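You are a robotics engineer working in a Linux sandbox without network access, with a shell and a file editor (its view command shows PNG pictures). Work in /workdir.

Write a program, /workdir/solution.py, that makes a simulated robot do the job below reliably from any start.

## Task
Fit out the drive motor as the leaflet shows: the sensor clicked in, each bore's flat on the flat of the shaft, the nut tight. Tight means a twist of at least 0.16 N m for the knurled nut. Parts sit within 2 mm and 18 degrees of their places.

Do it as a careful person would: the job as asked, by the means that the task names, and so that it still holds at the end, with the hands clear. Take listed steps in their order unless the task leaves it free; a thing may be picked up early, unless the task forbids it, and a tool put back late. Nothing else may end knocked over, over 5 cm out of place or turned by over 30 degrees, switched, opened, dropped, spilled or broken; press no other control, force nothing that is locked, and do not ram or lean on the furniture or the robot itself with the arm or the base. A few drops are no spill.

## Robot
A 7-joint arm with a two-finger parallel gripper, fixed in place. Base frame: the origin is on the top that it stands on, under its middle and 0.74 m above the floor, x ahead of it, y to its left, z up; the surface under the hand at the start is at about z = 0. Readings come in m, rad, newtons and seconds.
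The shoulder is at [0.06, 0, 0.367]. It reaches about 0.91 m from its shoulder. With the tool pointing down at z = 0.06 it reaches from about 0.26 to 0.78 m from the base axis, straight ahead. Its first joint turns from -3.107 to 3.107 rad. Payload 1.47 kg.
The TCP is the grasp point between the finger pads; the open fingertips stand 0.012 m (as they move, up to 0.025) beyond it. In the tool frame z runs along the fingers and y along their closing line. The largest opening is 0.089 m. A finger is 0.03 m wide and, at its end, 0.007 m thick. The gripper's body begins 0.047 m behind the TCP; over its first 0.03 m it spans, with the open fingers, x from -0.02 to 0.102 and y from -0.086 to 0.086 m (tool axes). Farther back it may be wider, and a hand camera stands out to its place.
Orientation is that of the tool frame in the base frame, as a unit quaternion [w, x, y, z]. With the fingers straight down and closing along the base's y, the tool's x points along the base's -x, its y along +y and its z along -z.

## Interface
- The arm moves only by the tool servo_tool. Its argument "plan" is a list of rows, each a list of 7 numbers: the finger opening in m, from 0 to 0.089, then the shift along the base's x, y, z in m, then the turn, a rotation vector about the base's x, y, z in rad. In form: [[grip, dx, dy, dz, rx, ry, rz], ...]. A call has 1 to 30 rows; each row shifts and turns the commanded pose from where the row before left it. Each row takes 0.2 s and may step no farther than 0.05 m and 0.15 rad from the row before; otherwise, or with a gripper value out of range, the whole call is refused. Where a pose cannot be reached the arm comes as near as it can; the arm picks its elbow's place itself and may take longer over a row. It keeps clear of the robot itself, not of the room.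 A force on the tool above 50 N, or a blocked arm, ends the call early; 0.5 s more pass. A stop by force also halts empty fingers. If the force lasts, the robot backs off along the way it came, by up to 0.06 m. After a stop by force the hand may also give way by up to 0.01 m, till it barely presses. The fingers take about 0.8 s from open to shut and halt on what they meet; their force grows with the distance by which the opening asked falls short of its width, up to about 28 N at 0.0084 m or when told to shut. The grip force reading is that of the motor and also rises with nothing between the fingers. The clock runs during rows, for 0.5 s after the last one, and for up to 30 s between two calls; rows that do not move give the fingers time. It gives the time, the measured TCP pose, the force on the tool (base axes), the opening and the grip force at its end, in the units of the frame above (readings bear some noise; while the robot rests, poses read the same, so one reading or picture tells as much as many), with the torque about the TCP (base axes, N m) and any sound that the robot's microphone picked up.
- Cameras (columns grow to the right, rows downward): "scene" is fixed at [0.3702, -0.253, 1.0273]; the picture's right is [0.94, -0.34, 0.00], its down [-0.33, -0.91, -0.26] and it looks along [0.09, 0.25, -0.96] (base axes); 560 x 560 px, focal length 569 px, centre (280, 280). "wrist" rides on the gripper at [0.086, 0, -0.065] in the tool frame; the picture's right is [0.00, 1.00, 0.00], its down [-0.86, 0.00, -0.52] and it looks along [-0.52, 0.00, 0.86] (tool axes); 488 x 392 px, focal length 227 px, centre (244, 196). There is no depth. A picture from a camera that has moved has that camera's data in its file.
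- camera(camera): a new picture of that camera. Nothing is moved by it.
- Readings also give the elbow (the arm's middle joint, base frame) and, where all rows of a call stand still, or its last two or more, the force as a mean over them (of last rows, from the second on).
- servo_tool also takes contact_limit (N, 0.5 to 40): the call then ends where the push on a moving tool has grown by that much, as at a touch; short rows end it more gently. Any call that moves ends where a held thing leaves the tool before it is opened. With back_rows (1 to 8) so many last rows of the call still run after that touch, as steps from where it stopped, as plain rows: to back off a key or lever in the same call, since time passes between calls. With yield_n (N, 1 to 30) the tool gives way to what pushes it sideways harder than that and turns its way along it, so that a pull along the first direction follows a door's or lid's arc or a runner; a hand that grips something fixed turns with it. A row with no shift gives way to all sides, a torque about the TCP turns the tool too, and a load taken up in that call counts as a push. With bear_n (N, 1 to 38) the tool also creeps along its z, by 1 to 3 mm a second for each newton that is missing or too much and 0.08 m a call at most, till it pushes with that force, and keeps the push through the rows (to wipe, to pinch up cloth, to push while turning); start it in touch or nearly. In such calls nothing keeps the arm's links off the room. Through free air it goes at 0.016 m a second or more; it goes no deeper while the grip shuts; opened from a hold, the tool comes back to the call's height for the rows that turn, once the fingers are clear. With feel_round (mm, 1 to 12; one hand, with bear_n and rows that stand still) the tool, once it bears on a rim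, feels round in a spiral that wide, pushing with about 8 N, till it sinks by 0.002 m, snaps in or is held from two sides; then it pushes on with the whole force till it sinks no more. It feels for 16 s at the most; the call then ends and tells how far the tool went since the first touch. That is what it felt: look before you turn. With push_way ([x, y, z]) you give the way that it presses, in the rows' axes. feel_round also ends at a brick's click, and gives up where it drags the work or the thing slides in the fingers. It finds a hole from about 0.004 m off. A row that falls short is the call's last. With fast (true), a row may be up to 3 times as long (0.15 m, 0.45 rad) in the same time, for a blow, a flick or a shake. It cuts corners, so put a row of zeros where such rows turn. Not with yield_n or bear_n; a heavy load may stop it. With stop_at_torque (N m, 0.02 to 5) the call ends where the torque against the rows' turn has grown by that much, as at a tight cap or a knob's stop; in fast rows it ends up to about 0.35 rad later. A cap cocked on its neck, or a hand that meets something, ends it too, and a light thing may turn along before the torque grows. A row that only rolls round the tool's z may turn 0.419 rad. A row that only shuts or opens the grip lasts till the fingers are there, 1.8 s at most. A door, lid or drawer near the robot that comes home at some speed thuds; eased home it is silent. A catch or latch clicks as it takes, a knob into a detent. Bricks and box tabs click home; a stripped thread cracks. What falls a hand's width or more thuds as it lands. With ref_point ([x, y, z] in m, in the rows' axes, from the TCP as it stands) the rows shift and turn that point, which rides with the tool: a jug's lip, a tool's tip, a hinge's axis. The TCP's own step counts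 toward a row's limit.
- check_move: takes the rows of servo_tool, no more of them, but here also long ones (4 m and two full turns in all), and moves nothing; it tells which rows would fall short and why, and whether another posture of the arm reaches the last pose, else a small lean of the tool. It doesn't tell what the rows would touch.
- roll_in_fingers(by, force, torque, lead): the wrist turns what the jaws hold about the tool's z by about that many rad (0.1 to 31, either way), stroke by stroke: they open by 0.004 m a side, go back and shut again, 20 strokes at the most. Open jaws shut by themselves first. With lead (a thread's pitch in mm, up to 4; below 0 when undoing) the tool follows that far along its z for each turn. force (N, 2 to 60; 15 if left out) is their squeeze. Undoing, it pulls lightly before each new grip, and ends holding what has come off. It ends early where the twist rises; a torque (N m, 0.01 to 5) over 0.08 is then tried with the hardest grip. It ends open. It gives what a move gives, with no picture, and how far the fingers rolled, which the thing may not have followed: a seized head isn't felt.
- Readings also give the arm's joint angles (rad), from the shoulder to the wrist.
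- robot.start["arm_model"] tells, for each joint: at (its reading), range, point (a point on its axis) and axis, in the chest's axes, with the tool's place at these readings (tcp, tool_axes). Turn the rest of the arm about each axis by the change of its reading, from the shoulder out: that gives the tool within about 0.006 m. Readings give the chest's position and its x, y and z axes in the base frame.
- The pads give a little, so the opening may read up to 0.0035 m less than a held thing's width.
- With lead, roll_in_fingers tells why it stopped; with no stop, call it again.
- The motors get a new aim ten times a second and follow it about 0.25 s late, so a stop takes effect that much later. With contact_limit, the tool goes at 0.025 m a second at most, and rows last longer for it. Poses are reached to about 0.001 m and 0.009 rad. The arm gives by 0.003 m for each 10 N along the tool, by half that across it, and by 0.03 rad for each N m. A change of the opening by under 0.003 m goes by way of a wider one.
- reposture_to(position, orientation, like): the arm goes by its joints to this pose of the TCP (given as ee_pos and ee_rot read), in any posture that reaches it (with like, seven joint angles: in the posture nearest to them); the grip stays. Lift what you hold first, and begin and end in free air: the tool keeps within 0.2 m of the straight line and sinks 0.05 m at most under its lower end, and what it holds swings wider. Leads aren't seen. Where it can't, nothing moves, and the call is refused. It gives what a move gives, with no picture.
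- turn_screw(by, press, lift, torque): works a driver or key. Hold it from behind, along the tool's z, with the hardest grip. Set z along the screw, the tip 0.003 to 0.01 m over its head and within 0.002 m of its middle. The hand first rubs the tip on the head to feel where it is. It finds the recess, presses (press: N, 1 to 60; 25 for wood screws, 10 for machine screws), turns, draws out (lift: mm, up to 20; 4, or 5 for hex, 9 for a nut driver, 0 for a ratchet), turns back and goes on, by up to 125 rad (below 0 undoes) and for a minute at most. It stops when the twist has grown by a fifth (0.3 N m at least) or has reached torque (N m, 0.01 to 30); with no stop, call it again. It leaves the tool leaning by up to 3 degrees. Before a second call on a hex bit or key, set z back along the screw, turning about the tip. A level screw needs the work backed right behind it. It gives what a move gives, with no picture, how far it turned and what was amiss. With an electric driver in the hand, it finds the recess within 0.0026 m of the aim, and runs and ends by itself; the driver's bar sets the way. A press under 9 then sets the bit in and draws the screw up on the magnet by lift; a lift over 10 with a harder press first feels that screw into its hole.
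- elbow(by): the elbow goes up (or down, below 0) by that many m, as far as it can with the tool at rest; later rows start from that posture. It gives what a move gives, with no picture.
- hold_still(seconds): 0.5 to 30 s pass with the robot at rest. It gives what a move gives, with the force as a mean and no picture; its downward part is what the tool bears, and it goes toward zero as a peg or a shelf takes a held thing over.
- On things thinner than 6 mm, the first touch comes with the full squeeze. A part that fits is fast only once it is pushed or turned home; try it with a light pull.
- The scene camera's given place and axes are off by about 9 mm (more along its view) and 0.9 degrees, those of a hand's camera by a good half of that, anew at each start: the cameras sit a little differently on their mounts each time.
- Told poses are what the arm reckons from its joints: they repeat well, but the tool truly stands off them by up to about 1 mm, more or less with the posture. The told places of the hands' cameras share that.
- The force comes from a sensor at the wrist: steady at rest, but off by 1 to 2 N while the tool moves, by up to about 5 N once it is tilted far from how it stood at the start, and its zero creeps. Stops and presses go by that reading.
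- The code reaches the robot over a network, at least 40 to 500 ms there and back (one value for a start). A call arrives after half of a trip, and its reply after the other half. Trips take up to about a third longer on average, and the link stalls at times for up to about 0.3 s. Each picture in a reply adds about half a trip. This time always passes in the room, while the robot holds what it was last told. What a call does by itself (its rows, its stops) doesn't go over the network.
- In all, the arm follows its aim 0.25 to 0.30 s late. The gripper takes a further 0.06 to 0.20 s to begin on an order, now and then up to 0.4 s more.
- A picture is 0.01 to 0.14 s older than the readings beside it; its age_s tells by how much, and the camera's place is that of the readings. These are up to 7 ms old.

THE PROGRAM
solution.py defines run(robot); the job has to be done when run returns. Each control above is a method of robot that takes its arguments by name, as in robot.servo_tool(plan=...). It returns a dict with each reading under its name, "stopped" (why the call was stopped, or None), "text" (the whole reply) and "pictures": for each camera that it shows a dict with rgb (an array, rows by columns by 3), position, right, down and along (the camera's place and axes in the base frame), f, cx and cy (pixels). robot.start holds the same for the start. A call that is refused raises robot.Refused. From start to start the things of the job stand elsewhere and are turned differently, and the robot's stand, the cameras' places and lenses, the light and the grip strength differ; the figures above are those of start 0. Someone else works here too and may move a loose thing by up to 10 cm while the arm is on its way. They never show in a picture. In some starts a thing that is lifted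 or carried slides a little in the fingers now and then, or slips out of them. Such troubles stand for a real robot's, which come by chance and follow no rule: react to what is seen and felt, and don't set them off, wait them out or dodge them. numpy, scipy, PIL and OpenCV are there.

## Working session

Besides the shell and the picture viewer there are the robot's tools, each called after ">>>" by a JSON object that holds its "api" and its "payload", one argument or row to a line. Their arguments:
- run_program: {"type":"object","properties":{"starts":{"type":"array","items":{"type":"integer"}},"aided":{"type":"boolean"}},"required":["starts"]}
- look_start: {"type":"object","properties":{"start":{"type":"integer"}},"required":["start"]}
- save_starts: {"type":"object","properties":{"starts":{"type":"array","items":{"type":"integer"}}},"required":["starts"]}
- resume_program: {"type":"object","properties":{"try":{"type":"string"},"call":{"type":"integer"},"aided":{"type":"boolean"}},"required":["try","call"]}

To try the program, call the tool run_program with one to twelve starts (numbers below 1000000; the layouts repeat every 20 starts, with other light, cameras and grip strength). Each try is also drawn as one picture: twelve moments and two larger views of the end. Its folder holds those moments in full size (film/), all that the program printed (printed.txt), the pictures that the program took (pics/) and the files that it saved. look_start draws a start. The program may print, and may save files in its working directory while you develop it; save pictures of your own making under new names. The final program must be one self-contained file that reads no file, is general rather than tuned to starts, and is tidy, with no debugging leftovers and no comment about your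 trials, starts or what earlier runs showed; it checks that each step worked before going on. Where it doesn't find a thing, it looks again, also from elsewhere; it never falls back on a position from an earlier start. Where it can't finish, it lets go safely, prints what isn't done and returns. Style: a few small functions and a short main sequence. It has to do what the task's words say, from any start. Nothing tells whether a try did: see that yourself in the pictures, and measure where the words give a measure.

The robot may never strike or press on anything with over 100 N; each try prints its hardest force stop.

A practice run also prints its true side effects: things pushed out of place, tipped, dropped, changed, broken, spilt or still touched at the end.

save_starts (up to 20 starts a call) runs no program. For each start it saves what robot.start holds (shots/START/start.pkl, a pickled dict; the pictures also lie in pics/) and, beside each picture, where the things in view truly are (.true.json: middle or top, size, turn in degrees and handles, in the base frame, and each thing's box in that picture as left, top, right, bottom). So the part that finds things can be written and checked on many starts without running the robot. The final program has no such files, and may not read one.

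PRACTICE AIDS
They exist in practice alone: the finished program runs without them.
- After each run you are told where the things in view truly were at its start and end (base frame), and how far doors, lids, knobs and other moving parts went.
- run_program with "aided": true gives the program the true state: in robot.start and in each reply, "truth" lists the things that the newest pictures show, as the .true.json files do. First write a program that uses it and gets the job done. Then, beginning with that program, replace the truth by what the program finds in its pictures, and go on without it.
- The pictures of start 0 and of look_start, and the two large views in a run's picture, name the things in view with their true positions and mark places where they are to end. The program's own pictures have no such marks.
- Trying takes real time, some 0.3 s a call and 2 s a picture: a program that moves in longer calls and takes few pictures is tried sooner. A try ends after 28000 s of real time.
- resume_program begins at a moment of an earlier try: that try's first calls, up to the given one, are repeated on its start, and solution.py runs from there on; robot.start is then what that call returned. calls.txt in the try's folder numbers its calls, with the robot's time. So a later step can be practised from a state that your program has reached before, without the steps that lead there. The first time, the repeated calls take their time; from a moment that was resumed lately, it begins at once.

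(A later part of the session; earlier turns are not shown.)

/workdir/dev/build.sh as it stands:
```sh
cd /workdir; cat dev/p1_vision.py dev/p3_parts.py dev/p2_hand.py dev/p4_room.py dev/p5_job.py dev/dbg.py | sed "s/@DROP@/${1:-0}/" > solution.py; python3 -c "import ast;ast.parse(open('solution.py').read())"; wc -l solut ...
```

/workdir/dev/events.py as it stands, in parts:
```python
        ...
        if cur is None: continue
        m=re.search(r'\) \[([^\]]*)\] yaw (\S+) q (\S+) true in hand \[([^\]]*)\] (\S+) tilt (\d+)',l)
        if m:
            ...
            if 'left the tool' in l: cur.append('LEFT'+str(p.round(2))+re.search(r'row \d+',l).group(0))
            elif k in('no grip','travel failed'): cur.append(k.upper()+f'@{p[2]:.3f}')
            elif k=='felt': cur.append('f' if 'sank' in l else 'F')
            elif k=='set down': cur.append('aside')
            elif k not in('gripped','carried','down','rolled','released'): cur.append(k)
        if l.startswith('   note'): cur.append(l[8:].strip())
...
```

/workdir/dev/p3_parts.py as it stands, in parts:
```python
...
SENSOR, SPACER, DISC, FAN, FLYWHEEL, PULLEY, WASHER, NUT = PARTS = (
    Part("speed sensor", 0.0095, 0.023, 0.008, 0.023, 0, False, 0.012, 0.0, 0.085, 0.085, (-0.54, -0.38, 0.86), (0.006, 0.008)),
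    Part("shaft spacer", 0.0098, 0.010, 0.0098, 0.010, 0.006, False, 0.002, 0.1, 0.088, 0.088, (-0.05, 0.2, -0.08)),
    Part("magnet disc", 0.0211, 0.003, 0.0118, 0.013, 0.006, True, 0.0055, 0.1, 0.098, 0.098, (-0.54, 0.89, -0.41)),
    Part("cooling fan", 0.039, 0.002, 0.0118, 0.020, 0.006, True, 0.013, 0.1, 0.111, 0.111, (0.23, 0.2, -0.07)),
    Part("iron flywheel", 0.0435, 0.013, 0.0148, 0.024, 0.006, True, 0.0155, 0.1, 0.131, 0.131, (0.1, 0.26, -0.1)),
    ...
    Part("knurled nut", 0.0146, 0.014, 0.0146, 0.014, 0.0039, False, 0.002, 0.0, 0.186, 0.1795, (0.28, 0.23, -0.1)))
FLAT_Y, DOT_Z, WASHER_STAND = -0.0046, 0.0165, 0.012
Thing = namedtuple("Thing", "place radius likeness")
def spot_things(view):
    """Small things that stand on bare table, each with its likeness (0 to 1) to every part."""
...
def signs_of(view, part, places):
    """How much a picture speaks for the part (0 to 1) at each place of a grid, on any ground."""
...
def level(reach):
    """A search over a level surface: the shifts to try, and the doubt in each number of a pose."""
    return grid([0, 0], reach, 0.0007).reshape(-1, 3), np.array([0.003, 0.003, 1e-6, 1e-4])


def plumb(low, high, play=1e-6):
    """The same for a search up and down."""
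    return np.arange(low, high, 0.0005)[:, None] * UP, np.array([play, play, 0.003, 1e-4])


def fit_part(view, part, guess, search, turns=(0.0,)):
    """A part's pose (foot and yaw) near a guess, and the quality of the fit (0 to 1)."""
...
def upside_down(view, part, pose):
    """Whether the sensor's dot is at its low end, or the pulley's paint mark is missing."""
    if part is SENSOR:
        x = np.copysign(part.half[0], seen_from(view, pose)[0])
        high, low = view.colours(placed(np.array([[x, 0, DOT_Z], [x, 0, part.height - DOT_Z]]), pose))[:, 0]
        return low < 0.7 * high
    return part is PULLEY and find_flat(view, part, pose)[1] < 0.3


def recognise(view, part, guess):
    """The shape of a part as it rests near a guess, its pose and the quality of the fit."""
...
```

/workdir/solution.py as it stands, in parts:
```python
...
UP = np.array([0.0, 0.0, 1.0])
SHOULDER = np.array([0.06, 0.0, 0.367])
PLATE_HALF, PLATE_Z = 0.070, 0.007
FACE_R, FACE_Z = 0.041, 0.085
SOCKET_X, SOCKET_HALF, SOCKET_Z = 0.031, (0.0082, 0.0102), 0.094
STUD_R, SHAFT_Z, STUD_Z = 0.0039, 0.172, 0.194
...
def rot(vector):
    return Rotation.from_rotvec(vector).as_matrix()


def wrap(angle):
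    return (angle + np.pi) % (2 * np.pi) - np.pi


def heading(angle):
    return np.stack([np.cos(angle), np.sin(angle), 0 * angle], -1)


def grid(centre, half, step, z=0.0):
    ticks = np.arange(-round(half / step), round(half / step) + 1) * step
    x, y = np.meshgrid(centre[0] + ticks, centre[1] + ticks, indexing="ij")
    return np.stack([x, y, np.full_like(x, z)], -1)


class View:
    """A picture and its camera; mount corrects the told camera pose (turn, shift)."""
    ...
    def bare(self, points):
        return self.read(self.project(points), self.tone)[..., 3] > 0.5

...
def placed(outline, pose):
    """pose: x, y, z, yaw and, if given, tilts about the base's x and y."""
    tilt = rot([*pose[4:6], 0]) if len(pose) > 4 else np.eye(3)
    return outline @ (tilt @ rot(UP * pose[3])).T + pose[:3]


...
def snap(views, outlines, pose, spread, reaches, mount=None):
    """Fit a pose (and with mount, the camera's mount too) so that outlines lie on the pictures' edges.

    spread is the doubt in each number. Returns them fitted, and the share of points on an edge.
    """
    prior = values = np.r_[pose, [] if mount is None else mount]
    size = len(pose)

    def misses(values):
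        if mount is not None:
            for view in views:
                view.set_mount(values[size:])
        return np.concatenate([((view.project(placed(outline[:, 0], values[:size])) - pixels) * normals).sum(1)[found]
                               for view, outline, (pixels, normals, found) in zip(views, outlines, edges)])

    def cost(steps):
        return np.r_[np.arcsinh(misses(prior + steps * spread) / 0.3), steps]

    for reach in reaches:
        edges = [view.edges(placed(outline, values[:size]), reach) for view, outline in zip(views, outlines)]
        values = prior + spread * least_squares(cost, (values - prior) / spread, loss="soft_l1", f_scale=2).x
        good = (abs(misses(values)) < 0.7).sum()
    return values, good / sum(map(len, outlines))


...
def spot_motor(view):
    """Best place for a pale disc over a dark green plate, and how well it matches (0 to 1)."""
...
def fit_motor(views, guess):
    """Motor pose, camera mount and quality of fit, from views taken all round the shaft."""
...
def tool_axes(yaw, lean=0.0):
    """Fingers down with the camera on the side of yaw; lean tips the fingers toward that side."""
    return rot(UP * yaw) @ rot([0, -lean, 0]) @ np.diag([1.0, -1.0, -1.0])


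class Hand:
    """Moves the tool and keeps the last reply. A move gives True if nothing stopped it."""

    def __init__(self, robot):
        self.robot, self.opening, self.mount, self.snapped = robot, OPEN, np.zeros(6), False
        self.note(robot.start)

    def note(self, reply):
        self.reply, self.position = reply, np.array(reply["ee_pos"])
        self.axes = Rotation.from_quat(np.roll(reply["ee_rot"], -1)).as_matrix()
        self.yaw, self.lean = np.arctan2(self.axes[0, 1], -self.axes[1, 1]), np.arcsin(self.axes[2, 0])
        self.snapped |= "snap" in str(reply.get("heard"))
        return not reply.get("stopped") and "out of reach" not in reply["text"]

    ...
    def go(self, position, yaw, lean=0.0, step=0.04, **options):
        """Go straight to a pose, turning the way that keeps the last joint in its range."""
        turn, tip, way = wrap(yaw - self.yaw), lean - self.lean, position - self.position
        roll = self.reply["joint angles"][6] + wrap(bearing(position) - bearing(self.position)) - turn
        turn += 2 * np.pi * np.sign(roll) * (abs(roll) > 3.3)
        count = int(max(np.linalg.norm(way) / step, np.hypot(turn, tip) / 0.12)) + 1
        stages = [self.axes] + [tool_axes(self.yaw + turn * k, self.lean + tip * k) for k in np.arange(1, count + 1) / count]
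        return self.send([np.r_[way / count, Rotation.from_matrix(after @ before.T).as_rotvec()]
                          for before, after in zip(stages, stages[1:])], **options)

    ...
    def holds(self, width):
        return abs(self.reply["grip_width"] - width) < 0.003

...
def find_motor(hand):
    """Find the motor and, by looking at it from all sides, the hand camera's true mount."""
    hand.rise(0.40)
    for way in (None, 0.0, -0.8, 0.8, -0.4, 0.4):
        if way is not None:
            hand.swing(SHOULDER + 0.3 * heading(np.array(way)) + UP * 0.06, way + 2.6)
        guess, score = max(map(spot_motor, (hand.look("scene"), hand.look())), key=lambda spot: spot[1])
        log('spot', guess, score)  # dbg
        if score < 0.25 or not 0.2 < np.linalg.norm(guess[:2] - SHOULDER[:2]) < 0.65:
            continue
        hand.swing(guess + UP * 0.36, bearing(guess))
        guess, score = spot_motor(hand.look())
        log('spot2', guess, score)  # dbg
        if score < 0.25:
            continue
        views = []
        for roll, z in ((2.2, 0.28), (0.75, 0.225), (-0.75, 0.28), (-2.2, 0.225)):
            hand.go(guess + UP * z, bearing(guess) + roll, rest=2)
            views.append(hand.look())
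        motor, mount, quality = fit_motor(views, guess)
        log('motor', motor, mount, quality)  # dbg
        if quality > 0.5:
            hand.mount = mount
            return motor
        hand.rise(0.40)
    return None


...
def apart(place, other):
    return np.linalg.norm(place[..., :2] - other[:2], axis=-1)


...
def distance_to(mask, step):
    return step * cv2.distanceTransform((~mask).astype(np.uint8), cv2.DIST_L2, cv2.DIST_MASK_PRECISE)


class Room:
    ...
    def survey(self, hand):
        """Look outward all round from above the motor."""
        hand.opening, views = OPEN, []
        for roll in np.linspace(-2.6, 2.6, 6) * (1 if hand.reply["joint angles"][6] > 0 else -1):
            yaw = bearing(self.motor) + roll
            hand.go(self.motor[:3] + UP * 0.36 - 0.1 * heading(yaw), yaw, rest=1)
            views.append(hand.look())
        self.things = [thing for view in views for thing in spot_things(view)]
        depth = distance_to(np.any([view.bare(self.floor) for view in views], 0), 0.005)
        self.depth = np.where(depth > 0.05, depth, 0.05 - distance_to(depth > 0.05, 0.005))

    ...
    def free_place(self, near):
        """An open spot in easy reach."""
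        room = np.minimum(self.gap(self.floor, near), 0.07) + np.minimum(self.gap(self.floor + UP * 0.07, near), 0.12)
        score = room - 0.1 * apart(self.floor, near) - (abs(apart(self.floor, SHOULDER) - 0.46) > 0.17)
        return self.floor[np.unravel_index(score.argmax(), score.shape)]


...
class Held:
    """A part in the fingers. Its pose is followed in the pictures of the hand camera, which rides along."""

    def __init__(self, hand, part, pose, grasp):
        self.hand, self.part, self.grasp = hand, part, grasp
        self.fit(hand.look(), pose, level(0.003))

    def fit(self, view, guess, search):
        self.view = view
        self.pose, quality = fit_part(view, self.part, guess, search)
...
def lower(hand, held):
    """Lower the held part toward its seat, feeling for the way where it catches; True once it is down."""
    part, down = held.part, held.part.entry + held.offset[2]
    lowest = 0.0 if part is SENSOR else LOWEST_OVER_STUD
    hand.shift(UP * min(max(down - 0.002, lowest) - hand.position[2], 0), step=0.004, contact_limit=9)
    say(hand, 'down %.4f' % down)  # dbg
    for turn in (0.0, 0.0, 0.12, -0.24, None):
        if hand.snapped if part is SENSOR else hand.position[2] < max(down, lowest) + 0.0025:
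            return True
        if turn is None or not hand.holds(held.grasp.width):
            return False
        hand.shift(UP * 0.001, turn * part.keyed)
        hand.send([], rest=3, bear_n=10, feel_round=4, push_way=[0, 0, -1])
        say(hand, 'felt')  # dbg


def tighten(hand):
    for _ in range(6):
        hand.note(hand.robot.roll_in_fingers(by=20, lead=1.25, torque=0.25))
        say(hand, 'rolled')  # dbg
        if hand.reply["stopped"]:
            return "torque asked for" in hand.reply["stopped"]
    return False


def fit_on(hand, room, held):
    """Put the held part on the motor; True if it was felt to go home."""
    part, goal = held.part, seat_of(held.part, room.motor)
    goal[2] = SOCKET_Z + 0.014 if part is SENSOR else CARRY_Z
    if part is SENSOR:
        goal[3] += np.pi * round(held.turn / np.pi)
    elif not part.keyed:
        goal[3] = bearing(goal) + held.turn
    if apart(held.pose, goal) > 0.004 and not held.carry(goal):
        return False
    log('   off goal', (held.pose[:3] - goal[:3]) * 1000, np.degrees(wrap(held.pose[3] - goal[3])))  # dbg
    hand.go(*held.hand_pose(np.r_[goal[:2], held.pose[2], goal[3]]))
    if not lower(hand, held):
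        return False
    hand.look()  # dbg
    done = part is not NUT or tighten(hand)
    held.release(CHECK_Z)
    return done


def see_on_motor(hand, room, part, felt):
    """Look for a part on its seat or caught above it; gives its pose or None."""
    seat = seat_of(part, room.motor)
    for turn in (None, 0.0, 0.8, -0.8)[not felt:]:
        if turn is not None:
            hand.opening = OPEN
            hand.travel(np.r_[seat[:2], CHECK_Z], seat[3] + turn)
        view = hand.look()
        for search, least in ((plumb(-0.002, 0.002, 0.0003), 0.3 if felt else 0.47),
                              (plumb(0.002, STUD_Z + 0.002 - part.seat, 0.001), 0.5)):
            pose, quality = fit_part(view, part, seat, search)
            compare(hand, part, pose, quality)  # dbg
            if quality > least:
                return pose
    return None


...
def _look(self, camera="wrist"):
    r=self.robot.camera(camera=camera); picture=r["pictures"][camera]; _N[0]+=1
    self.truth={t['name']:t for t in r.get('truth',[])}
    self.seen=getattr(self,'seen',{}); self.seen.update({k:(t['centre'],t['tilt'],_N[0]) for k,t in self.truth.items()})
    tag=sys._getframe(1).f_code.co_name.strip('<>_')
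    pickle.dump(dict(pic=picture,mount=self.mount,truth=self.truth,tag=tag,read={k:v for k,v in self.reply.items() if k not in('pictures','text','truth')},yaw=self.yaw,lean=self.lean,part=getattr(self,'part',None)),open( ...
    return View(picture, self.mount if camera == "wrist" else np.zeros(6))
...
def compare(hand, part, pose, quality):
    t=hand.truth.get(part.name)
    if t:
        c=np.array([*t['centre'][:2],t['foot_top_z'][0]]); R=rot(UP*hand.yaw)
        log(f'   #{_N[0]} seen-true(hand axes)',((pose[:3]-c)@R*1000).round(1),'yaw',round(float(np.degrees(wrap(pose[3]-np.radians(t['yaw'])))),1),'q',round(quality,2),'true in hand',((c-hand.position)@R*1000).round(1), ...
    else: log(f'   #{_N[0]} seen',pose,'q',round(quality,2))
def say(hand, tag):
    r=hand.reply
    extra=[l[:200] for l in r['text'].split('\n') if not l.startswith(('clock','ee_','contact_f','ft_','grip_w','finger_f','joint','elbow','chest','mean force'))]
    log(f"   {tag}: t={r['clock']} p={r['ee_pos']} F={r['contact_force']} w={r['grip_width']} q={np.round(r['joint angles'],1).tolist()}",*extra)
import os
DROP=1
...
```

View /tmp/m.png

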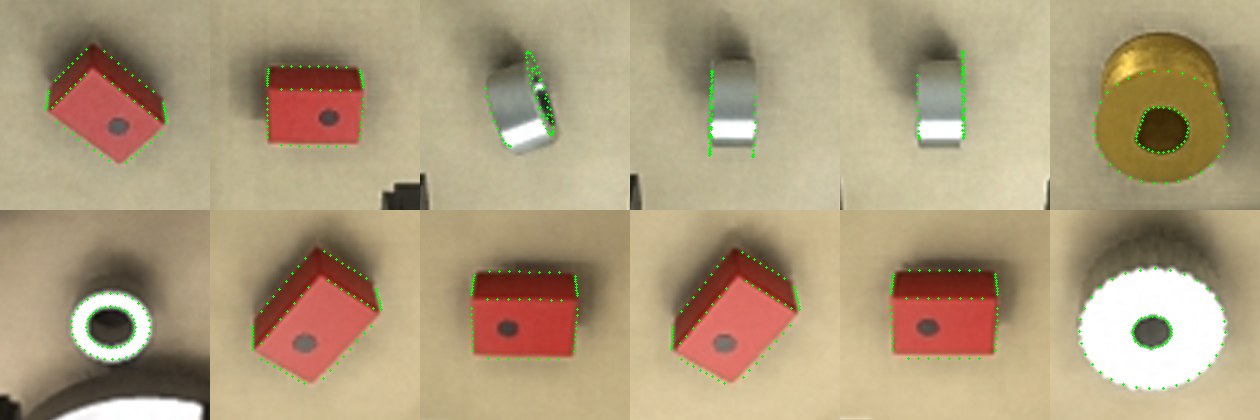

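```bash
cd /workdir && sed -i 's/FLAT_Y, DOT_Z, WASHER_STAND = -0.0046, 0.0165, 0.012/FLAT_Y, DOT_Z, WASHER_STAND = -0.0046, 0.015, 0.012/; s/find_flat(view, part, pose)\[1\] < 0.3/find_flat(view, part, pose)[1] < 0.2/; s/return low < 0.7 \* high/return low < 0.65 * high/' dev/p3_parts.py && cat > dev/p2_hand.py <<'E'


OPEN = 0.089
SPARE = 0.014
TIP = 0.025
TRAVEL_Z = 0.27
MAX_ROLL = 2.8


def bearing(point):
    return np.arctan2(point[1] - SHOULDER[1], point[0] - SHOULDER[0])


def in_reach(point, z, least=0.21):
    """The nearest point at a height that the arm comes to with ease."""
    return SHOULDER * [1, 1, 0] + np.clip(apart(point, SHOULDER), least, 0.66) * heading(bearing(point)) + UP * z


def tool_axes(yaw, lean=0.0):
    """Fingers down with the camera on the side of yaw; lean tips the fingers toward that side."""
    return rot(UP * yaw) @ rot([0, -lean, 0]) @ np.diag([1.0, -1.0, -1.0])


class Hand:
    """Moves the tool and keeps the last reply. A move gives True if nothing stopped it."""

    def __init__(self, robot):
        self.robot, self.opening, self.width, self.mount, self.snapped = robot, OPEN, 0.0, np.zeros(6), False
        self.note(robot.start)

    def note(self, reply):
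        self.reply, self.position, self.joints = reply, np.array(reply["ee_pos"]), reply["joint angles"]
        self.axes = Rotation.from_quat(np.roll(reply["ee_rot"], -1)).as_matrix()
        self.yaw, self.lean = np.arctan2(self.axes[0, 1], -self.axes[1, 1]), np.arcsin(self.axes[2, 0])
        self.snapped |= "snap" in str(reply.get("heard"))
        return not reply.get("stopped") and "out of reach" not in reply["text"]

    def send(self, steps, rest=0, **options):
        plan = [[float(v) for v in (self.opening, *step)] for step in [*steps, *np.zeros((rest, 6))]]
        return all(self.note(self.robot.servo_tool(plan=plan[first:first + 30], **options))
                   for first in range(0, len(plan), 30))

    def shift(self, way, turn=0.0, step=0.04, **options):
        count = int(max(np.linalg.norm(way) / step, abs(turn) / 0.13)) + 1
        return self.send([np.r_[way, UP * turn] / count] * count, **options)

    def rise(self, z):
        return self.shift(UP * max(z - self.position[2], 0))

    def go(self, position, yaw, lean=0.0, step=0.04, **options):
        """Go straight to a pose, turning the way that keeps the last joint in its range."""
        turn, tip, way = wrap(yaw - self.yaw), lean - self.lean, position - self.position
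        roll = self.joints[6] + wrap(bearing(position) - bearing(self.position)) - turn
        turn += 2 * np.pi * np.sign(roll) * (abs(roll) > 3.3 and abs(turn) > 0.4)
        count = int(max(np.linalg.norm(way) / step, np.hypot(turn, tip) / 0.12)) + 1
        stages = [self.axes] + [tool_axes(self.yaw + turn * k, self.lean + tip * k) for k in np.arange(1, count + 1) / count]
        return self.send([np.r_[way / count, Rotation.from_matrix(after @ before.T).as_rotvec()]
                          for before, after in zip(stages, stages[1:])], **options)

    def travel(self, position, yaw, lean=0.0, height=TRAVEL_Z):
        """Go up, turn the wrist, cross at a height that clears the motor and go down to a pose."""
        height += 0.05 * max(abs(lean), abs(self.lean))
        start, end = (in_reach(point, max(height, point[2])) for point in (self.position, position))
        return (self.shift(start - self.position)
                and self.go(start, yaw + bearing(start) - bearing(end), lean)
                and (np.linalg.norm(end - position) < 0.01 or self.go(end, yaw, lean))
                and self.go(position, yaw, lean, rest=2))

    def swing(self, position, yaw):
        """Go through free air to an upright pose with the elbow up and the wrist unwound."""
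        like = [bearing(position), 0, 0, 2.0, 0, 1.1, wrap(bearing(position) - yaw)]
        try:
            return self.note(self.robot.reposture_to(
                position=[float(v) for v in position], like=[float(v) for v in like],
                orientation=np.roll(Rotation.from_matrix(tool_axes(yaw)).as_quat(), 1).tolist()))
        except self.robot.Refused:
            return self.go(position, yaw)

    def wait_over(self, place):
        """Come to rest high over a place, in an easy posture."""
        yaw = bearing(place) - np.clip(self.joints[6], -2.6, 2.6)
        if not self.travel(place[:3] + UP * 0.33, yaw) or max(abs(self.joints[2]), abs(self.joints[4])) > 0.8:
            self.swing(place[:3] + UP * 0.4, yaw)

    def take(self, width):
        self.opening, self.width = 0.0, width
        return self.send([], rest=3) and self.holds()

    def holds(self):
        return self.opening == 0 and abs(self.reply["grip_width"] - self.width) < 0.003

    def let_go(self):
        """Ease any sideways strain, then open."""
        self.send([], rest=3, yield_n=3)
        self.opening = self.width + SPARE
        self.send([], rest=3)

    def look(self, camera="wrist"):
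        picture = self.robot.camera(camera=camera)["pictures"][camera]
        return View(picture, self.mount if camera == "wrist" else np.zeros(6))

    def look_round(self, place, heights, back=0.0):
        """Pictures from all sides over a place, one for each height; back draws the camera in over it."""
        self.opening, views = OPEN, []
        rolls = np.copysign(np.pi, self.joints[6]) * (1 - (2 * np.arange(len(heights)) + 1) / len(heights))
        for yaw, z in zip(bearing(place) - rolls, heights):
            self.go(place[:3] + UP * z - back * heading(yaw), yaw, rest=2)
            views.append(self.look())
        return views


def find_motor(hand):
    """Find the motor and, by looking at it from all sides, the hand camera's true mount."""
    for way in (None, 0.0, -0.8, 0.8, -0.4, 0.4):
        hand.rise(0.40)
        if way is not None:
            hand.swing(SHOULDER + 0.3 * heading(np.array(way)) + UP * 0.06, way + 2.6)
        guess, score = max(map(spot_motor, (hand.look("scene"), hand.look())), key=lambda spot: spot[1])
        log('spot', guess, score)  # dbg
        if score < 0.25 or not 0.2 < apart(guess, SHOULDER) < 0.65:
            continue
        hand.swing(guess + UP * 0.36, bearing(guess))
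        guess, score = spot_motor(hand.look())
        log('spot2', guess, score)  # dbg
        if score < 0.25:
            continue
        motor, mount, quality = fit_motor(hand.look_round(guess, (0.28, 0.225, 0.28, 0.225)), guess)
        log('motor', motor, mount, quality)  # dbg
        if quality > 0.5:
            hand.mount = mount
            return motor
    return None
E
cat > dev/p4_room.py <<'E'


STAND = np.array([0.0, 0.043, 0.0, 0.0])
STAND_HALF, STAND_FOOT, STAND_UNDER, STAND_Z = (0.137, 0.174), (0.1, 0.19), 0.075, 0.102
REACH = 0.215, 0.70
SLOPE = 1.4
HOVER = 0.05
TURN_FROM, TURN_TO = -0.4, 1.05
LEANS = 0.0, 0.1, -0.1, 0.2, -0.2, 0.3, -0.3, TURN_FROM, 0.5, 0.7, 0.9, TURN_TO


def disc_gap(points, place, radius, top):
    return np.maximum(apart(points, place) - radius, points[..., 2] - top)


def box_gap(points, pose, half, top):
    local = (points - pose[:3]) @ rot(UP * pose[3])
    return np.maximum((abs(local[..., :2]) - half).max(-1), points[..., 2] - top)


class Room:
    """The motor and what stands round it: small things as discs, bulky ones such as the leaflet as slopes."""

    def __init__(self, motor):
        self.motor, self.things, self.blocked, self.depth = motor, [], [], None
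        self.floor = grid(motor, 0.7, 0.005)
        socket, terminals = placed(np.array([[SOCKET_X, 0, 0], [0, 0.043, 0]]), motor)
        self.stack = [(motor, FACE_R + 0.002, FACE_Z), (motor, 0.006, STUD_Z), (socket, 0.013, 0.108), (terminals, 0.028, 0.05)]
        self.decks = [(FACE_R, FACE_Z)]

    def add(self, part):
        """Note a part that now sits on the shaft."""
        self.stack.append((self.motor, part.rim, part.seat + part.height))
        self.decks.append((part.rim, part.seat + part.deck))

    def grounded(self, places):
        """The places, each at the height of what it would rest on."""
        z = (PLATE_Z + 0.001) * (box_gap(places, self.motor, PLATE_HALF, np.inf) < 0)
        for radius, deck in self.decks:
            z = np.where(apart(places, self.motor) < radius, deck, z)
        return places * [1, 1, 0] + UP * z[..., None]

    def survey(self, hand):
        """Look outward all round from above the motor."""
        hand.wait_over(self.motor)
        views = hand.look_round(self.motor, [0.36] * 6, back=0.1)
        self.things = [thing for view in views for thing in spot_things(view)]
        known = [box_gap(self.floor, self.motor, PLATE_HALF, 1) < 0.01, box_gap(self.floor, STAND, STAND_HALF, 1) < 0.03]
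        depth = distance_to(np.any([view.bare(self.floor) for view in views] + known, 0), 0.005)
        self.depth = np.where(depth > 0.05, depth, 0.05 - distance_to(depth > 0.05, 0.005))

    def forget(self, place):
        self.things = [thing for thing in self.things if apart(thing.place, place) > 0.015]

    def guesses(self, part):
        """Where things like this part were seen, likeliest first."""
        places, rivals = [], PARTS[PARTS.index(part):]
        for thing in sorted(self.things, key=lambda thing: -thing.likeness[part]):
            if (thing.likeness[part] >= max(0.005, *map(thing.likeness.get, rivals))
                    and all(apart(thing.place, place) > 0.012 for place in places)):
                places.append(thing.place)
                log('   guess', thing.place, round(thing.likeness[part], 3))  # dbg
        heights = (WASHER_STAND, 0.0) if part is WASHER else (0.0,)
        return [np.maximum(self.grounded(place), [-np.inf, -np.inf, z]) for place in places[:3] for z in heights]

    def comb(self, hand, part, centre):
        """Look closely round a place for a part that the survey missed; the likeliest places first."""
        hand.wait_over(in_reach(centre, 0, 0.26))
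        views = hand.look_round(in_reach(centre, 0, 0.26), [TRAVEL_Z] * 4)
        places = self.grounded(grid(centre, 0.13, 0.001))
        signs = np.sort([signs_of(view, part, places) for view in views], 0)[-2:].mean(0)
        for place in [self.motor, self.stack[2][0]] + [thing.place for thing in self.things]:
            signs[apart(places, place) < 0.016] = 0
        peaks = (signs == maximum_filter(signs, 21)) & (signs > 0.6)
        log('   comb', centre[:2], *[(p, round(float(s), 2)) for p, s in sorted(zip(places[peaks], signs[peaks]), key=lambda a: -a[1])[:3]])  # dbg
        return places[peaks][np.argsort(-signs[peaks])[:2]]

    def gap(self, points, target, under=True):
        """How far each point is from all that rises round the target; under allows the stand's overhang."""
        cells = np.clip(np.round((points - self.floor[0, 0]) / 0.005).astype(int), 0, len(self.floor) - 1)
        depth = self.depth[cells[..., 0], cells[..., 1]]
        discs = self.stack + [(thing.place, thing.radius, 0.024) for thing in self.things if apart(thing.place, target) > 0.018]
        gaps = [np.maximum(-depth, (points[..., 2] - SLOPE * depth) / np.hypot(1, SLOPE)),
                np.maximum(box_gap(points, STAND, STAND_HALF, STAND_Z), STAND_UNDER * under - points[..., 2] - (not under)),
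                box_gap(points, STAND, STAND_FOOT, STAND_Z)]
        gaps += [box_gap(points, self.motor, PLATE_HALF, PLATE_Z + 0.004)] * int(target[2] < PLATE_Z)
        return np.min(gaps + [disc_gap(points, *disc) for disc in discs if disc[2] > target[2] + 0.004], 0)

    def free_place(self, near):
        """An open spot in easy reach."""
        nowhere = SHOULDER * [1, 1, 0]
        room = np.minimum(self.gap(self.floor, nowhere), 0.07) + np.minimum(self.gap(self.floor + UP * 0.09, nowhere), 0.12)
        score = room - 0.1 * apart(self.floor, near) - (abs(apart(self.floor, SHOULDER) - 0.46) > 0.17)
        return self.floor[np.unravel_index(score.argmax(), score.shape)]


def hand_points(opening):
    """Points on the hand's outside in the tool frame: fingers, links, body, the box on it, camera and wrist."""
    half = opening / 2
    boxes = [((-0.015, 0.015), (half, half + 0.009), (0.0, TIP)), ((-0.015, 0.015), (half, half + 0.016), (-0.02, 0.007)),
             ((-0.018, 0.018), (half, half + 0.054), (-0.07, -0.047, -0.025)), ((-0.038, 0.038), (0, 0.056), (-0.12, -0.07)),
             ((-0.058, -0.03), (0, 0.028), (-0.11, -0.07)), ((0.02, 0.106), (0, 0.018), (-0.1, -0.047)),
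             ((-0.045, 0.045), (0, 0.056), (-0.3, -0.23, -0.17))]
    points = np.vstack([np.stack(np.meshgrid(np.linspace(*x, 6), np.linspace(*y, 4), z), -1).reshape(-1, 3)
                        for x, y, z in boxes])
    return np.vstack([points, points * [1, -1, 1]])


# direct: the part can go onto the motor in this grip; turning: the grip serves to give it a quarter turn.
Grasp = namedtuple("Grasp", "position yaw lean width direct turning")


def clearest(room, target, options):
    """Of pairs of a grasp and its cost, the grasp in reach that does best for cost and room, or None."""
    best, least = None, np.inf
    for grasp, cost in sorted(options, key=lambda option: option[1]):
        axes = tool_axes(grasp.yaw, grasp.lean)
        wrist = grasp.position - 0.27 * axes[:, 2]
        if cost > least or not REACH[0] < apart(wrist, SHOULDER) < REACH[1] or abs(wrap(bearing(wrist) - grasp.yaw)) > MAX_ROLL:
            continue
        points = grasp.position + hand_points(grasp.width + SPARE) @ axes.T
        gap = min(room.gap(points, target).min(), room.gap(points - HOVER * axes[:, 2], target, under=False).min())
        cost += max(0.015 - gap, 0) + (gap < 0.002) + sum(
            apart(grasp.position, old.position) < 0.02 and abs(wrap(grasp.yaw - old.yaw)) < 0.5 for old in room.blocked)
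        if gap > -0.004 and cost < least:
            best, least = grasp, cost
            best_gap = gap  # dbg
    log('   plan', best and (best.position, np.round(best[1:4], 3), *map(bool, best[4:]), round(float(best_gap), 4)))  # dbg
    return best


def finger_place(part, pose, yaw, lean):
    """Where the TCP goes so that the fingers reach well down the part but keep off the ground."""
    axes, slope = tool_axes(yaw, lean), abs(np.sin(lean)) + 1e-9
    foot = max(pose[2] + part.tip, pose[2] * (pose[2] != WASHER_STAND) + 0.001)
    from_corner = min(0.015, 0.4 * (pose[2] + part.height - foot) / slope)
    return (np.r_[pose[:2], foot + from_corner * slope]
            + np.sign(lean) * (0.015 - from_corner) * axes[:, 0] - TIP * axes[:, 2])


def plan_grasp(room, part, pose, near_yaw):
    """The clearest way to take a part, or None."""
    options = []
    for lean in LEANS:
        for turn in np.arange(4) * np.pi / 2 if part.half else near_yaw - pose[3] + np.arange(48) * np.pi / 24:
            yaw, across = pose[3] + turn, bool(part.half) and abs(np.sin(turn)) > 0.5
            width = 2 * (part.half[not across] if part.half else part.hub)
            roll_there = abs(wrap(bearing(room.motor) - room.motor[3] - turn)) * part.keyed
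            direct = not part.askew and not across and abs(lean) <= part.lean and roll_there < MAX_ROLL
            turning = part.askew and not across and lean == TURN_FROM
            cost = (0.03 * (not direct and not turning) + 0.04 * abs(lean) + 0.004 * min(abs(wrap(yaw - near_yaw)), 0.5)
                    + 0.002 * max(abs(wrap(bearing(pose) - yaw)), roll_there, 1.5))
            options.append((Grasp(finger_place(part, pose, yaw, lean), yaw, lean, width, direct, turning), cost))
    return clearest(room, pose, options)


def plan_set_down(room, grasp, place):
    """The clearest way to put down at a place what is held in a grasp, or None."""
    lean, options = TURN_TO if grasp.turning else grasp.lean, []
    for roll in np.linspace(-2.6, 2.6, 27):
        yaw = bearing(place) - roll
        position = place + UP * 0.015 * abs(np.sin(lean)) - TIP * tool_axes(yaw, lean)[:, 2]
        options.append((grasp._replace(position=position, yaw=yaw, lean=lean), 0.005 * abs(abs(roll) - 1.7)))
    return clearest(room, place, options)
E
cat > dev/p5_job.py <<'E'


CARRY_Z = 0.215
CHECK_Z = 0.235
LOWEST_OVER_STUD = 0.149
TRIES = 10


def seat_of(part, motor):
    return np.r_[placed(np.array([SOCKET_X * (part is SENSOR), 0, part.seat]), motor), motor[3]]


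def locate(hand, room, part, place, least):
    """Come to hover over a part that is thought to be at a place; gives its pose and the grasp, or None."""
    shape, pose = part._replace(half=None), np.r_[place[:3], bearing(place)]
    yaw, quality = hand.yaw if apart(hand.position, place) < 0.1 else bearing(place), None
    for _ in range(6):
        grasp = plan_grasp(room, shape, pose, yaw)
        if grasp is None:
            return None
        hover, yaw = grasp.position - HOVER * tool_axes(grasp.yaw, grasp.lean)[:, 2], grasp.yaw
        if quality and np.linalg.norm(hover - hand.position) < 0.015 and abs(wrap(yaw - hand.yaw)) < 0.15:
            return pose, grasp._replace(direct=grasp.direct and quality > (0.3 if part is WASHER else 0.45))
        hand.opening = grasp.width + SPARE
        if not hand.travel(hover, yaw, grasp.lean):
            say(hand, 'travel failed')  # dbg
            room.blocked.append(grasp)
            hand.wait_over(room.motor)
            continue
        shape, pose, quality = recognise(hand.look(), part, pose)
        compare(hand, shape, pose, quality)  # dbg
        if quality < least:
            return None
    return None


def pick(hand, room, part, place, least):
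    """Grip a part where it lies; gives its pose and the grasp, or None."""
    for _ in range(3):
        found = locate(hand, room, part, place, least)
        if found is None:
            return None
        place, grasp = found
        down = HOVER * tool_axes(grasp.yaw, grasp.lean)[:, 2]
        if hand.go(grasp.position - 0.8 * down, grasp.yaw, grasp.lean):
            hand.go(grasp.position, grasp.yaw, grasp.lean, step=0.005, contact_limit=5)
        short = np.linalg.norm(grasp.position - hand.position)
        if short < 0.006 and hand.take(grasp.width):
            say(hand, 'gripped')  # dbg
            room.forget(place)
            return place, grasp._replace(direct=grasp.direct and short < 0.003)
        say(hand, 'no grip')  # dbg
        hand.look()  # dbg
        hand.opening = grasp.width + SPARE
        hand.send([], rest=3)
        hand.shift(-down)
        if short < 0.006:
            return None
        room.blocked.append(grasp)
    return None


def search(hand, room, part, last):
    """Places to try for a part, each with the least quality of fit that confirms it, looking ever further."""
    if last is not None:
        yield last, 0.22
    for _ in range(2):
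        room.survey(hand)
        log('   note', hand.seen.get(part.name))  # dbg
        yield from ((place, 0.22) for place in room.guesses(part))
        for centre in [room.motor] + [last] * (last is not None):
            yield from ((place, 0.45) for place in room.comb(hand, part, centre))


def set_aside(hand, room, grasp):
    """Put the held part down on open table, where it can be taken in a better grip; gives that place."""
    place = room.free_place(hand.position)
    goal = plan_set_down(room, grasp, place)
    log('   aside', place)  # dbg
    if abs(grasp.lean) > 0.45:
        hand.shift(-HOVER * hand.axes[:, 2])
    if goal is not None:
        hand.travel(goal.position + UP * 0.045, goal.yaw, goal.lean)
    say(hand, 'carried')  # dbg
    put_down(hand)
    return place


def put_down(hand):
    """Lower what is held until it stands, let go and draw back."""
    if hand.holds():
        hand.shift(-UP * hand.position[2], step=0.004, contact_limit=4)
        say(hand, 'set down')  # dbg
        hand.look()  # dbg
        hand.let_go()
        hand.shift(0.02 * UP - 0.04 * hand.axes[:, 2])


class Held:
    """A part in the fingers. Its pose is followed in the pictures of the hand camera, which rides along."""

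    def __init__(self, hand, part, pose, lean):
        self.hand, self.part, self.lean = hand, part, lean
        self.fit(hand.look(), pose, level(0.003))

    def fit(self, view, guess, search):
        self.view = view
        self.pose, quality = fit_part(view, self.part, guess, search)
        compare(self.hand, self.part, self.pose, quality)  # dbg
        self.turn = self.pose[3] - self.hand.yaw
        self.offset = (self.hand.position - self.pose[:3]) @ rot(UP * self.hand.yaw)

    def hand_pose(self, goal):
        """The pose of the hand that puts the part's foot at a goal."""
        yaw = goal[3] - self.turn
        return goal[:3] + rot(UP * yaw) @ self.offset, yaw, self.lean

    def carry(self, goal):
        """Bring the part to a goal and see how far it has slid; False if it did not get there."""
        done = self.hand.travel(*self.hand_pose(goal), CARRY_Z + self.offset[2])
        say(self.hand, 'carried')  # dbg
        if not done or not self.hand.holds():
            return False
        view = self.hand.look()
        foot = view.eye + view.axes @ self.view.axes.T @ (self.pose[:3] - self.view.eye)
        compare(self.hand, self.part, np.r_[foot, self.hand.yaw + self.turn], -1)  # dbg
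        self.fit(view, np.r_[foot, self.hand.yaw + self.turn], plumb(-0.014, 0.002))
        return True


def lower(hand, held):
    """Lower the held part toward its seat, feeling for the way where it catches; True once it is down."""
    part, down = held.part, held.part.entry + held.offset[2]
    lowest = 0.0 if part is SENSOR else LOWEST_OVER_STUD
    hand.shift(UP * min(max(down - 0.002, lowest) - hand.position[2], 0), step=0.004, contact_limit=9)
    say(hand, 'down %.4f' % down)  # dbg
    for turn in (0.0, 0.0, 0.12, -0.24, None):
        if hand.snapped if part is SENSOR else hand.position[2] < max(down, lowest) + 0.0025:
            return True
        if turn is None or not hand.holds():
            return False
        hand.shift(UP * 0.001, turn * (part.keyed or part is SENSOR))
        hand.send([], rest=3, bear_n=10, feel_round=4, push_way=[0, 0, -1])
        say(hand, 'felt')  # dbg


def tighten(hand):
    """Run the nut down; True once the twist has reached the torque asked for."""
    for _ in range(5):
        hand.note(hand.robot.roll_in_fingers(by=20, lead=1.25, torque=0.25))
        say(hand, 'rolled')  # dbg
        if "torque asked for" in str(hand.reply["stopped"]):
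            return True
    return False


def fit_on(hand, room, held):
    """Put the held part on the motor; True if it was felt to go home."""
    part, goal = held.part, seat_of(held.part, room.motor)
    goal[2] = SOCKET_Z + 0.014 if part is SENSOR else CARRY_Z
    if part is SENSOR:
        goal[3] += np.pi * round(held.turn / np.pi)
    elif not part.keyed:
        goal[3] = bearing(goal) + held.turn
    if apart(held.pose, goal) > 0.004 and not held.carry(goal):
        return False
    log('   off goal', (held.pose[:3] - goal[:3]) * 1000, np.degrees(wrap(held.pose[3] - goal[3])))  # dbg
    hand.go(*held.hand_pose(np.r_[goal[:2], held.pose[2], goal[3]]))
    if not lower(hand, held):
        return False
    hand.look()  # dbg
    done = part is not NUT or tighten(hand)
    hand.let_go()
    say(hand, 'released')  # dbg
    hand.rise(CHECK_Z)
    return done


def see_on_motor(hand, room, part, felt):
    """Look for a part on its seat or caught above it; gives its pose or None."""
    seat = seat_of(part, room.motor)
    for turn in (None, 0.0, 0.8, -0.8)[not felt:]:
        if turn is not None:
            hand.opening = OPEN
            hand.travel(np.r_[seat[:2], CHECK_Z], bearing(seat) + turn)
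        view = hand.look()
        for search, least in ((plumb(-0.002, 0.002, 0.0003), 0.3 if felt else 0.47),
                              (plumb(0.002, STUD_Z + 0.002 - part.seat, 0.001), 0.5)):
            pose, quality = fit_part(view, part, seat, search)
            compare(hand, part, pose, quality)  # dbg
            if quality > least:
                return pose
    return None


def mount_part(hand, room, part):
    """Fetch a part and fit it, starting over from wherever it ends up; True once it is seated."""
    hand.wait_over(room.motor)
    place = next(iter(room.guesses(part)), None)
    for attempt in range(TRIES):
        hand.part = part.name  # dbg
        log(part.name, attempt)  # dbg
        found = next(filter(None, (pick(hand, room, part, *spot) for spot in search(hand, room, part, place))), None)
        if found is None:
            return False
        place, grasp = found
        if meddle(hand, room, part, grasp): continue  # dbg
        felt = grasp.direct and fit_on(hand, room, Held(hand, part, place, grasp.lean))
        if hand.holds():
            place = set_aside(hand, room, grasp)
            continue
        if part is SENSOR and hand.snapped:
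            return True
        seen = see_on_motor(hand, room, part, felt)
        if seen is not None and seen[2] < part.seat + 0.0025 and (felt or part not in (SENSOR, NUT)):
            room.add(part)
            return True
        place = place if seen is None else seen
    return False


def fit_out(hand, left):
    """Fit the parts in their order, striking each off the list once it is seated."""
    motor = find_motor(hand)
    if motor is None:
        print("The motor was not found.")
        return
    room = Room(motor)
    room.survey(hand)
    while left and mount_part(hand, room, left[0]):
        left.pop(0)


def run(robot):
    hand, left = Hand(robot), list(PARTS)
    try:
        fit_out(hand, left)
    except robot.Refused as refusal:
        print("A move was refused:", refusal)
    put_down(hand)
    hand.rise(0.33)
    print("Not fitted: " + ", ".join(part.name for part in left) if left else "All parts are on and the nut is tight.")
E
cat > dev/dbg.py <<'E'


import pickle, sys, os
np.set_printoptions(precision=4, suppress=True, linewidth=200)
_LOG=open("log.txt","w")
def log(*a): print(*a,file=_LOG,flush=True)
_N=[0]
def _look(self, camera="wrist"):
    r=self.robot.camera(camera=camera); picture=r["pictures"][camera]; _N[0]+=1
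    self.truth={t['name']:t for t in r.get('truth',[]) if 'tilt' in t}
    self.seen=getattr(self,'seen',{}); self.seen.update({k:(t['centre'],t['tilt'],_N[0]) for k,t in self.truth.items()})
    tag=sys._getframe(1).f_code.co_name.strip('<>_')
    if tag=='look_round': tag=sys._getframe(2).f_code.co_name
    pickle.dump(dict(pic=picture,mount=self.mount,truth=self.truth,tag=tag,read={k:v for k,v in self.reply.items() if k not in('pictures','text','truth')},yaw=self.yaw,lean=self.lean,part=getattr(self,'part',None)),open(f'd_{_N[0]:03d}_{camera}_{tag}.pkl','wb'))
    return View(picture, self.mount if camera == "wrist" else np.zeros(6))
Hand.look=_look
def compare(hand, part, pose, quality):
    t=hand.truth.get(part.name)
    if t:
        c=np.array([*t['centre'][:2],t['foot_top_z'][0]]); R=rot(UP*hand.yaw)
        log(f'   #{_N[0]} seen-true(hand axes)',((pose[:3]-c)@R*1000).round(1),'yaw',round(float(np.degrees(wrap(pose[3]-np.radians(t['yaw'])))),1),'q',round(quality,2),'true in hand',((c-hand.position)@R*1000).round(1),round(float(np.degrees(wrap(np.radians(t['yaw'])-hand.yaw))),1),'tilt',t['tilt'],'askew'*part.askew)
    else: log(f'   #{_N[0]} seen',pose,'q',round(quality,2),'askew'*part.askew)
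def say(hand, tag):
    r=hand.reply
    extra=[l[:200] for l in r['text'].split('\n') if not l.startswith(('clock','ee_','contact_f','ft_','grip_w','finger_f','joint','elbow','chest','mean force'))]
    log(f"   {tag}: t={r['clock']} p={r['ee_pos']} F={r['contact_force']} w={r['grip_width']} q={np.round(r['joint angles'],1).tolist()}",*extra)
MODE='@DROP@'
_done={}
def meddle(hand, room, part, grasp):
    """Practice only: put the part somewhere awkward once."""
    k=PARTS.index(part)
    if MODE=='0' or _done.get(k) or not grasp.direct: return False
    rng=np.random.default_rng(int(hand.reply['clock']*10))
    modes=MODE.split('_'); kind=modes[int(abs(room.motor[0])*1e3)%len(modes)][k]
    if kind=='-': return False
    _done[k]=1
    h=hand.position[2]-(0.012 if part is WASHER else 0); a=rng.uniform(-np.pi,np.pi); lean=grasp.lean; b=bearing(room.motor)
    def drop(place,z,yaw,lean=lean):
        hand.travel(np.r_[place[:2],z],yaw,lean); hand.opening=hand.width+0.012; hand.send([],rest=3); hand.shift(-0.04*hand.axes[:,2]); hand.rise(0.3)
        log('   note PUT',kind,np.round(place[:2],3))
    if kind in 'tT':
        place=room.free_place(hand.position); g=plan_set_down(room,grasp._replace(turning=True),place); drop(g.position,g.position[2]+0.02,g.yaw,g.lean)
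        if kind=='T': _done[k]=0; MODE2.append(k)
    elif kind=='p':
        a=b+rng.uniform(-2.3,2.3); r=rng.uniform(0.045+part.rim,0.075+part.rim*0.7)
        far=room.motor[:3]+heading(np.array(a))*(r+0.008); drop(far,h+0.028,a,-0.4)
    elif kind=='f':
        a=room.motor[3]+rng.choice([-1.7,1.7,3.14]); drop(room.motor[:3]+heading(np.array(a))*0.027,0.225 if k>4 else 0.155+0.0,a if abs(wrap(a-b))<2.7 else a+0.9,0.0 if k>4 else -0.4)
    elif kind=='s':
        p=np.array([rng.uniform(0.118,0.14),rng.uniform(-0.11,0.15),0]); yaw=bearing(p)+np.sign(-p[1])*-2.6
        g=plan_grasp(room,part,np.r_[p,0],yaw)
        if g is None: log('   note no put'); return False
        z=tool_axes(g.yaw,g.lean)[:,2]; hand.travel(g.position-0.05*z+UP*0.012,g.yaw,g.lean); hand.shift(0.05*z); hand.opening=hand.width+0.012; hand.send([],rest=3); hand.shift(-0.06*z); log('   note PUT s',p[:2].round(3))
    elif kind=='d':
        a=b+rng.uniform(-2.5,2.5); r=rng.uniform(0.0,0.11); drop(room.motor[:3]+heading(np.array(a))*r,h+CARRY_Z,b+rng.uniform(-1,1))
    hand.opening=0.0; hand.width=0.05
    hand.send([],rest=3)
    return True
MODE2=[]
if MODE!='0':
    def fit_out(hand,left):
        room=Room(find_motor(hand)); room.survey(hand)
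        for part in list(left):
            if mount_part(hand,room,part): left.remove(part)
E
sed -i "s/elif k not in('gripped','carried','down','rolled','released')/elif k not in('gripped','carried','down','rolled','released','comb')/" dev/events.py
sh dev/build.sh 0; python3 -m pyflakes solution.py 2>/dev/null | head
```

```text
990 solution.py
```

>>> {"api": "run_program", "payload": {
  "starts": [44,47],
  "aided": true
}}

```text
start 44: the program ran to its end; ended at 947 s after 516 calls; force stops 1, the hardest at 50 N; side effects: none; picture: runs/019_start44/film.png
truly, at the start (base frame, m): shaft spacer middle [0.595, -0.111, 0.005], turned -158.0 degrees; magnet disc middle [0.587, 0.025, 0.007], turned -48.0 degrees; cooling fan middle [0.657, -0.157, 0.01], turned -139.0 degrees; iron flywheel middle [0.23, 0.01, 0.012], turned -24.0 degrees; belt pulley middle [0.255, 0.216, 0.01], turned 160.0 degrees; thrust washer middle [0.58, -0.255, 0.014], turned -45.0 degrees; speed sensor middle [0.575, -0.032, 0.012], turned -58.0 degrees; knurled nut middle [0.384, 0.038, 0.007], turned -90.0 degrees
truly, at the end (base frame, m): iron flywheel middle [0.459, -0.064, 0.143], turned -45.0 degrees; belt pulley middle [0.46, -0.063, 0.165], turned -43.0 degrees; knurled nut middle [0.46, -0.064, 0.187], turned -99.0 degrees; motor leaflet middle [0.643, 0.205, 0.133], turned -42.0 degrees
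All parts are on and the nut is tight.

start 47: the program ran to its end; ended at 646 s after 276 calls; force stops 0; side effects: none; picture: runs/019_start47/film.png
truly, at the start (base frame, m): shaft spacer middle [0.27, 0.331, 0.005], turned -105.0 degrees; magnet disc middle [0.618, 0.291, 0.007], turned -99.0 degrees; cooling fan middle [0.406, 0.469, 0.01], turned 175.0 degrees; iron flywheel middle [0.291, 0.065, 0.012], turned 77.0 degrees; belt pulley middle [0.442, 0.179, 0.01], turned 103.0 degrees; thrust washer middle [0.573, 0.403, 0.014], turned 45.0 degrees; speed sensor middle [0.342, 0.402, 0.012], turned 48.0 degrees; knurled nut middle [0.21, 0.231, 0.007], turned 25.0 degrees
truly, at the end (base frame, m): iron flywheel middle [0.382, 0.283, 0.143], turned 41.0 degrees; belt pulley middle [0.382, 0.283, 0.165], turned 45.0 degrees; knurled nut middle [0.382, 0.283, 0.187], turned 17.0 degrees; motor leaflet middle [0.154, 0.505, 0.133], turned 46.0 degrees
All parts are on and the nut is tight.
```

```bash
cd /workdir && python3 dev/events.py runs/019_* | sed -e 's/ yaw-\?[0-9.]*//g' | cut -c1-900; grep -n "force\|travel failed" runs/019_start44/log.txt | grep -v "as much as was asked" | cut -c1-330; grep -n -i "force\|stop" runs/019_start44/calls.txt | head
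```

```text
019_start44 sensor0 | spacer0 | disc0 LEFT[ 0.46 -0.06  0.25]row 6 q0.19 q0.23 q0.24 q0.23 q0.19 q0.25 | disc1 OFF[-86.6  -7.9   0. ] ([0.66, 0.023, 0.007], 0, 35) LEFT[ 0.46 -0.06  0.24]row 8 q0.23 q0.33 q0.17 q0.27 q0.2 q0.21 | disc2 q0.11 ([0.582, -0.012, 0.007], 0, 47) SLID[ 0.9  0.2 -2.  -1.5]t3 F | fan0 SLID[ 1.3  0.2 -2.6 -0.3]t3 | flywheel0 LEFT[ 0.3  -0.17  0.28]row 6 | flywheel1 q0.09 ([0.292, -0.137, 0.012], 0, 65) LEFT[ 0.46 -0.07  0.26]row 7 q0.23 q0.25 q0.29 q0.22 q0.26 q0.24 | flywheel2 q0.02 ([0.38, -0.109, 0.018], 8, 77) q0.22 ([0.38, -0.109, 0.018], 8, 92) q0.27 aside | flywheel3 | pulley0 LEFT[0.4  0.02 0.24]row 8 q0.31 q0.19 q0.22 q0.14 q0.25 q0.16 | pulley1 OFF[33.5 87.8 -0. ] ([0.311, 0.142, 0.01], 0, 112) | washer0 | nut0
019_start47 sensor0 f | spacer0 | disc0 | fan0 | flywheel0 LEFT[0.29 0.06 0.18]row 6 q0.21 q0.25 q0.16 q0.21 q0.21 q0.18 | flywheel1 LEFT[0.29 0.07 0.26]row 1 q0.23 q0.19 q0.22 q0.17 q0.21 q0.2 | flywheel2 | pulley0 | washer0 | nut0
79:   felt: t=289.8 p=[0.4571, -0.0635, 0.1473] F=[0.4, -0.1, -0.5] w=0.0239 q=[0.9, 0.2, -1.0, 2.5, 0.4, 0.5, -0.4] the tool went since the first touch: [-0.0008, 0.0004, -0.0353] stops so far: 1, the hardest at 50 N stopped in row 3: the force on the tool passed its limit at 50 N (the readings are from after the stop); the com
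```

```bash
cd /workdir && sed -n 72,84p runs/019_start44/log.txt | cut -c1-260; awk '$2>278 && $2<292' runs/019_start44/calls.txt; cp solution.py /tmp/sol_keep.py; cat > solution.py <<'E'
def run(robot):
    print(robot.start['ee_pos'], robot.start['contact_force'])
    r=robot.servo_tool(plan=[[0,0,0,0,0,0,0]]*3,bear_n=5,feel_round=4,push_way=[0,0,-1])
    print(r['text'][:900])
E
```

```text
   gripped: t=276.1 p=[0.5817, -0.0124, 0.0306] F=[-0.1, 0.1, -0.4] w=0.0239 q=[0.6, 0.8, -0.6, 1.9, 0.8, 0.6, -0.7]
   #49 seen-true(hand axes) [-0.7 -1.7 -0. ] yaw -4.0 q 0.72 true in hand [  0.3   0.4 -30.6] -45.7 tilt 0 
   carried: t=280.6 p=[0.4588, -0.0637, 0.2456] F=[-0.6, 0.1, -0.2] w=0.0239 q=[1.0, -0.2, -1.1, 2.4, -0.3, 0.9, -0.0]
   #50 seen-true(hand axes) [-1.9 -1.6  1.7] yaw -2.5 q -1 true in hand [  1.2   0.6 -32.6] -47.2 tilt 3 
   #50 seen-true(hand axes) [-1.9 -1.6  0.3] yaw 1.0 q 0.45 true in hand [  1.2   0.6 -32.6] -47.2 tilt 3 
   off goal [-0.7792  0.023  -1.6758] 3.509051267491899
   down 0.1303: t=285.5 p=[0.4578, -0.064, 0.1851] F=[-2.7, 0.9, -1.3] w=0.0239 q=[1.0, 0.1, -1.2, 2.5, 0.1, 0.7, -0.2] stopped in row 17: the force on the tool changed by as much as was asked; the commanded pose now lies on the row's line, as far along as the
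   felt: t=289.8 p=[0.4571, -0.0635, 0.1473] F=[0.4, -0.1, -0.5] w=0.0239 q=[0.9, 0.2, -1.0, 2.5, 0.4, 0.5, -0.4] the tool went since the first touch: [-0.0008, 0.0004, -0.0353] stops so far: 1, the hardest at 50 N stopped in row 3: the force on the tool passe
   released: t=292.4 p=[0.4571, -0.0635, 0.1473] F=[0.0, -0.1, -0.2] w=0.038 q=[0.9, 0.2, -1.0, 2.5, 0.4, 0.5, -0.4] stops so far: 1, the hardest at 50 N
   #52 seen-true(hand axes) [-0.6 -1.4  0.1] yaw -30.0 q 0.64 true in hand [   2.7    0.1 -136.5] -44.9 tilt 0 
   guess [ 0.6529 -0.1583  0.    ] 0.965
cooling fan 0
   plan (array([ 0.6529, -0.1583,  0.038 ]), array([-0.261,  0.   ,  0.024]), True, False, 0.039)
190 278.8 s servo_tool
191 280.6 s servo_tool
192 280.7 s camera
193 281.6 s servo_tool
194 285.5 s servo_tool
195 286.3 s servo_tool
196 289.8 s servo_tool
197 289.8 s camera
198 291.1 s servo_tool
```

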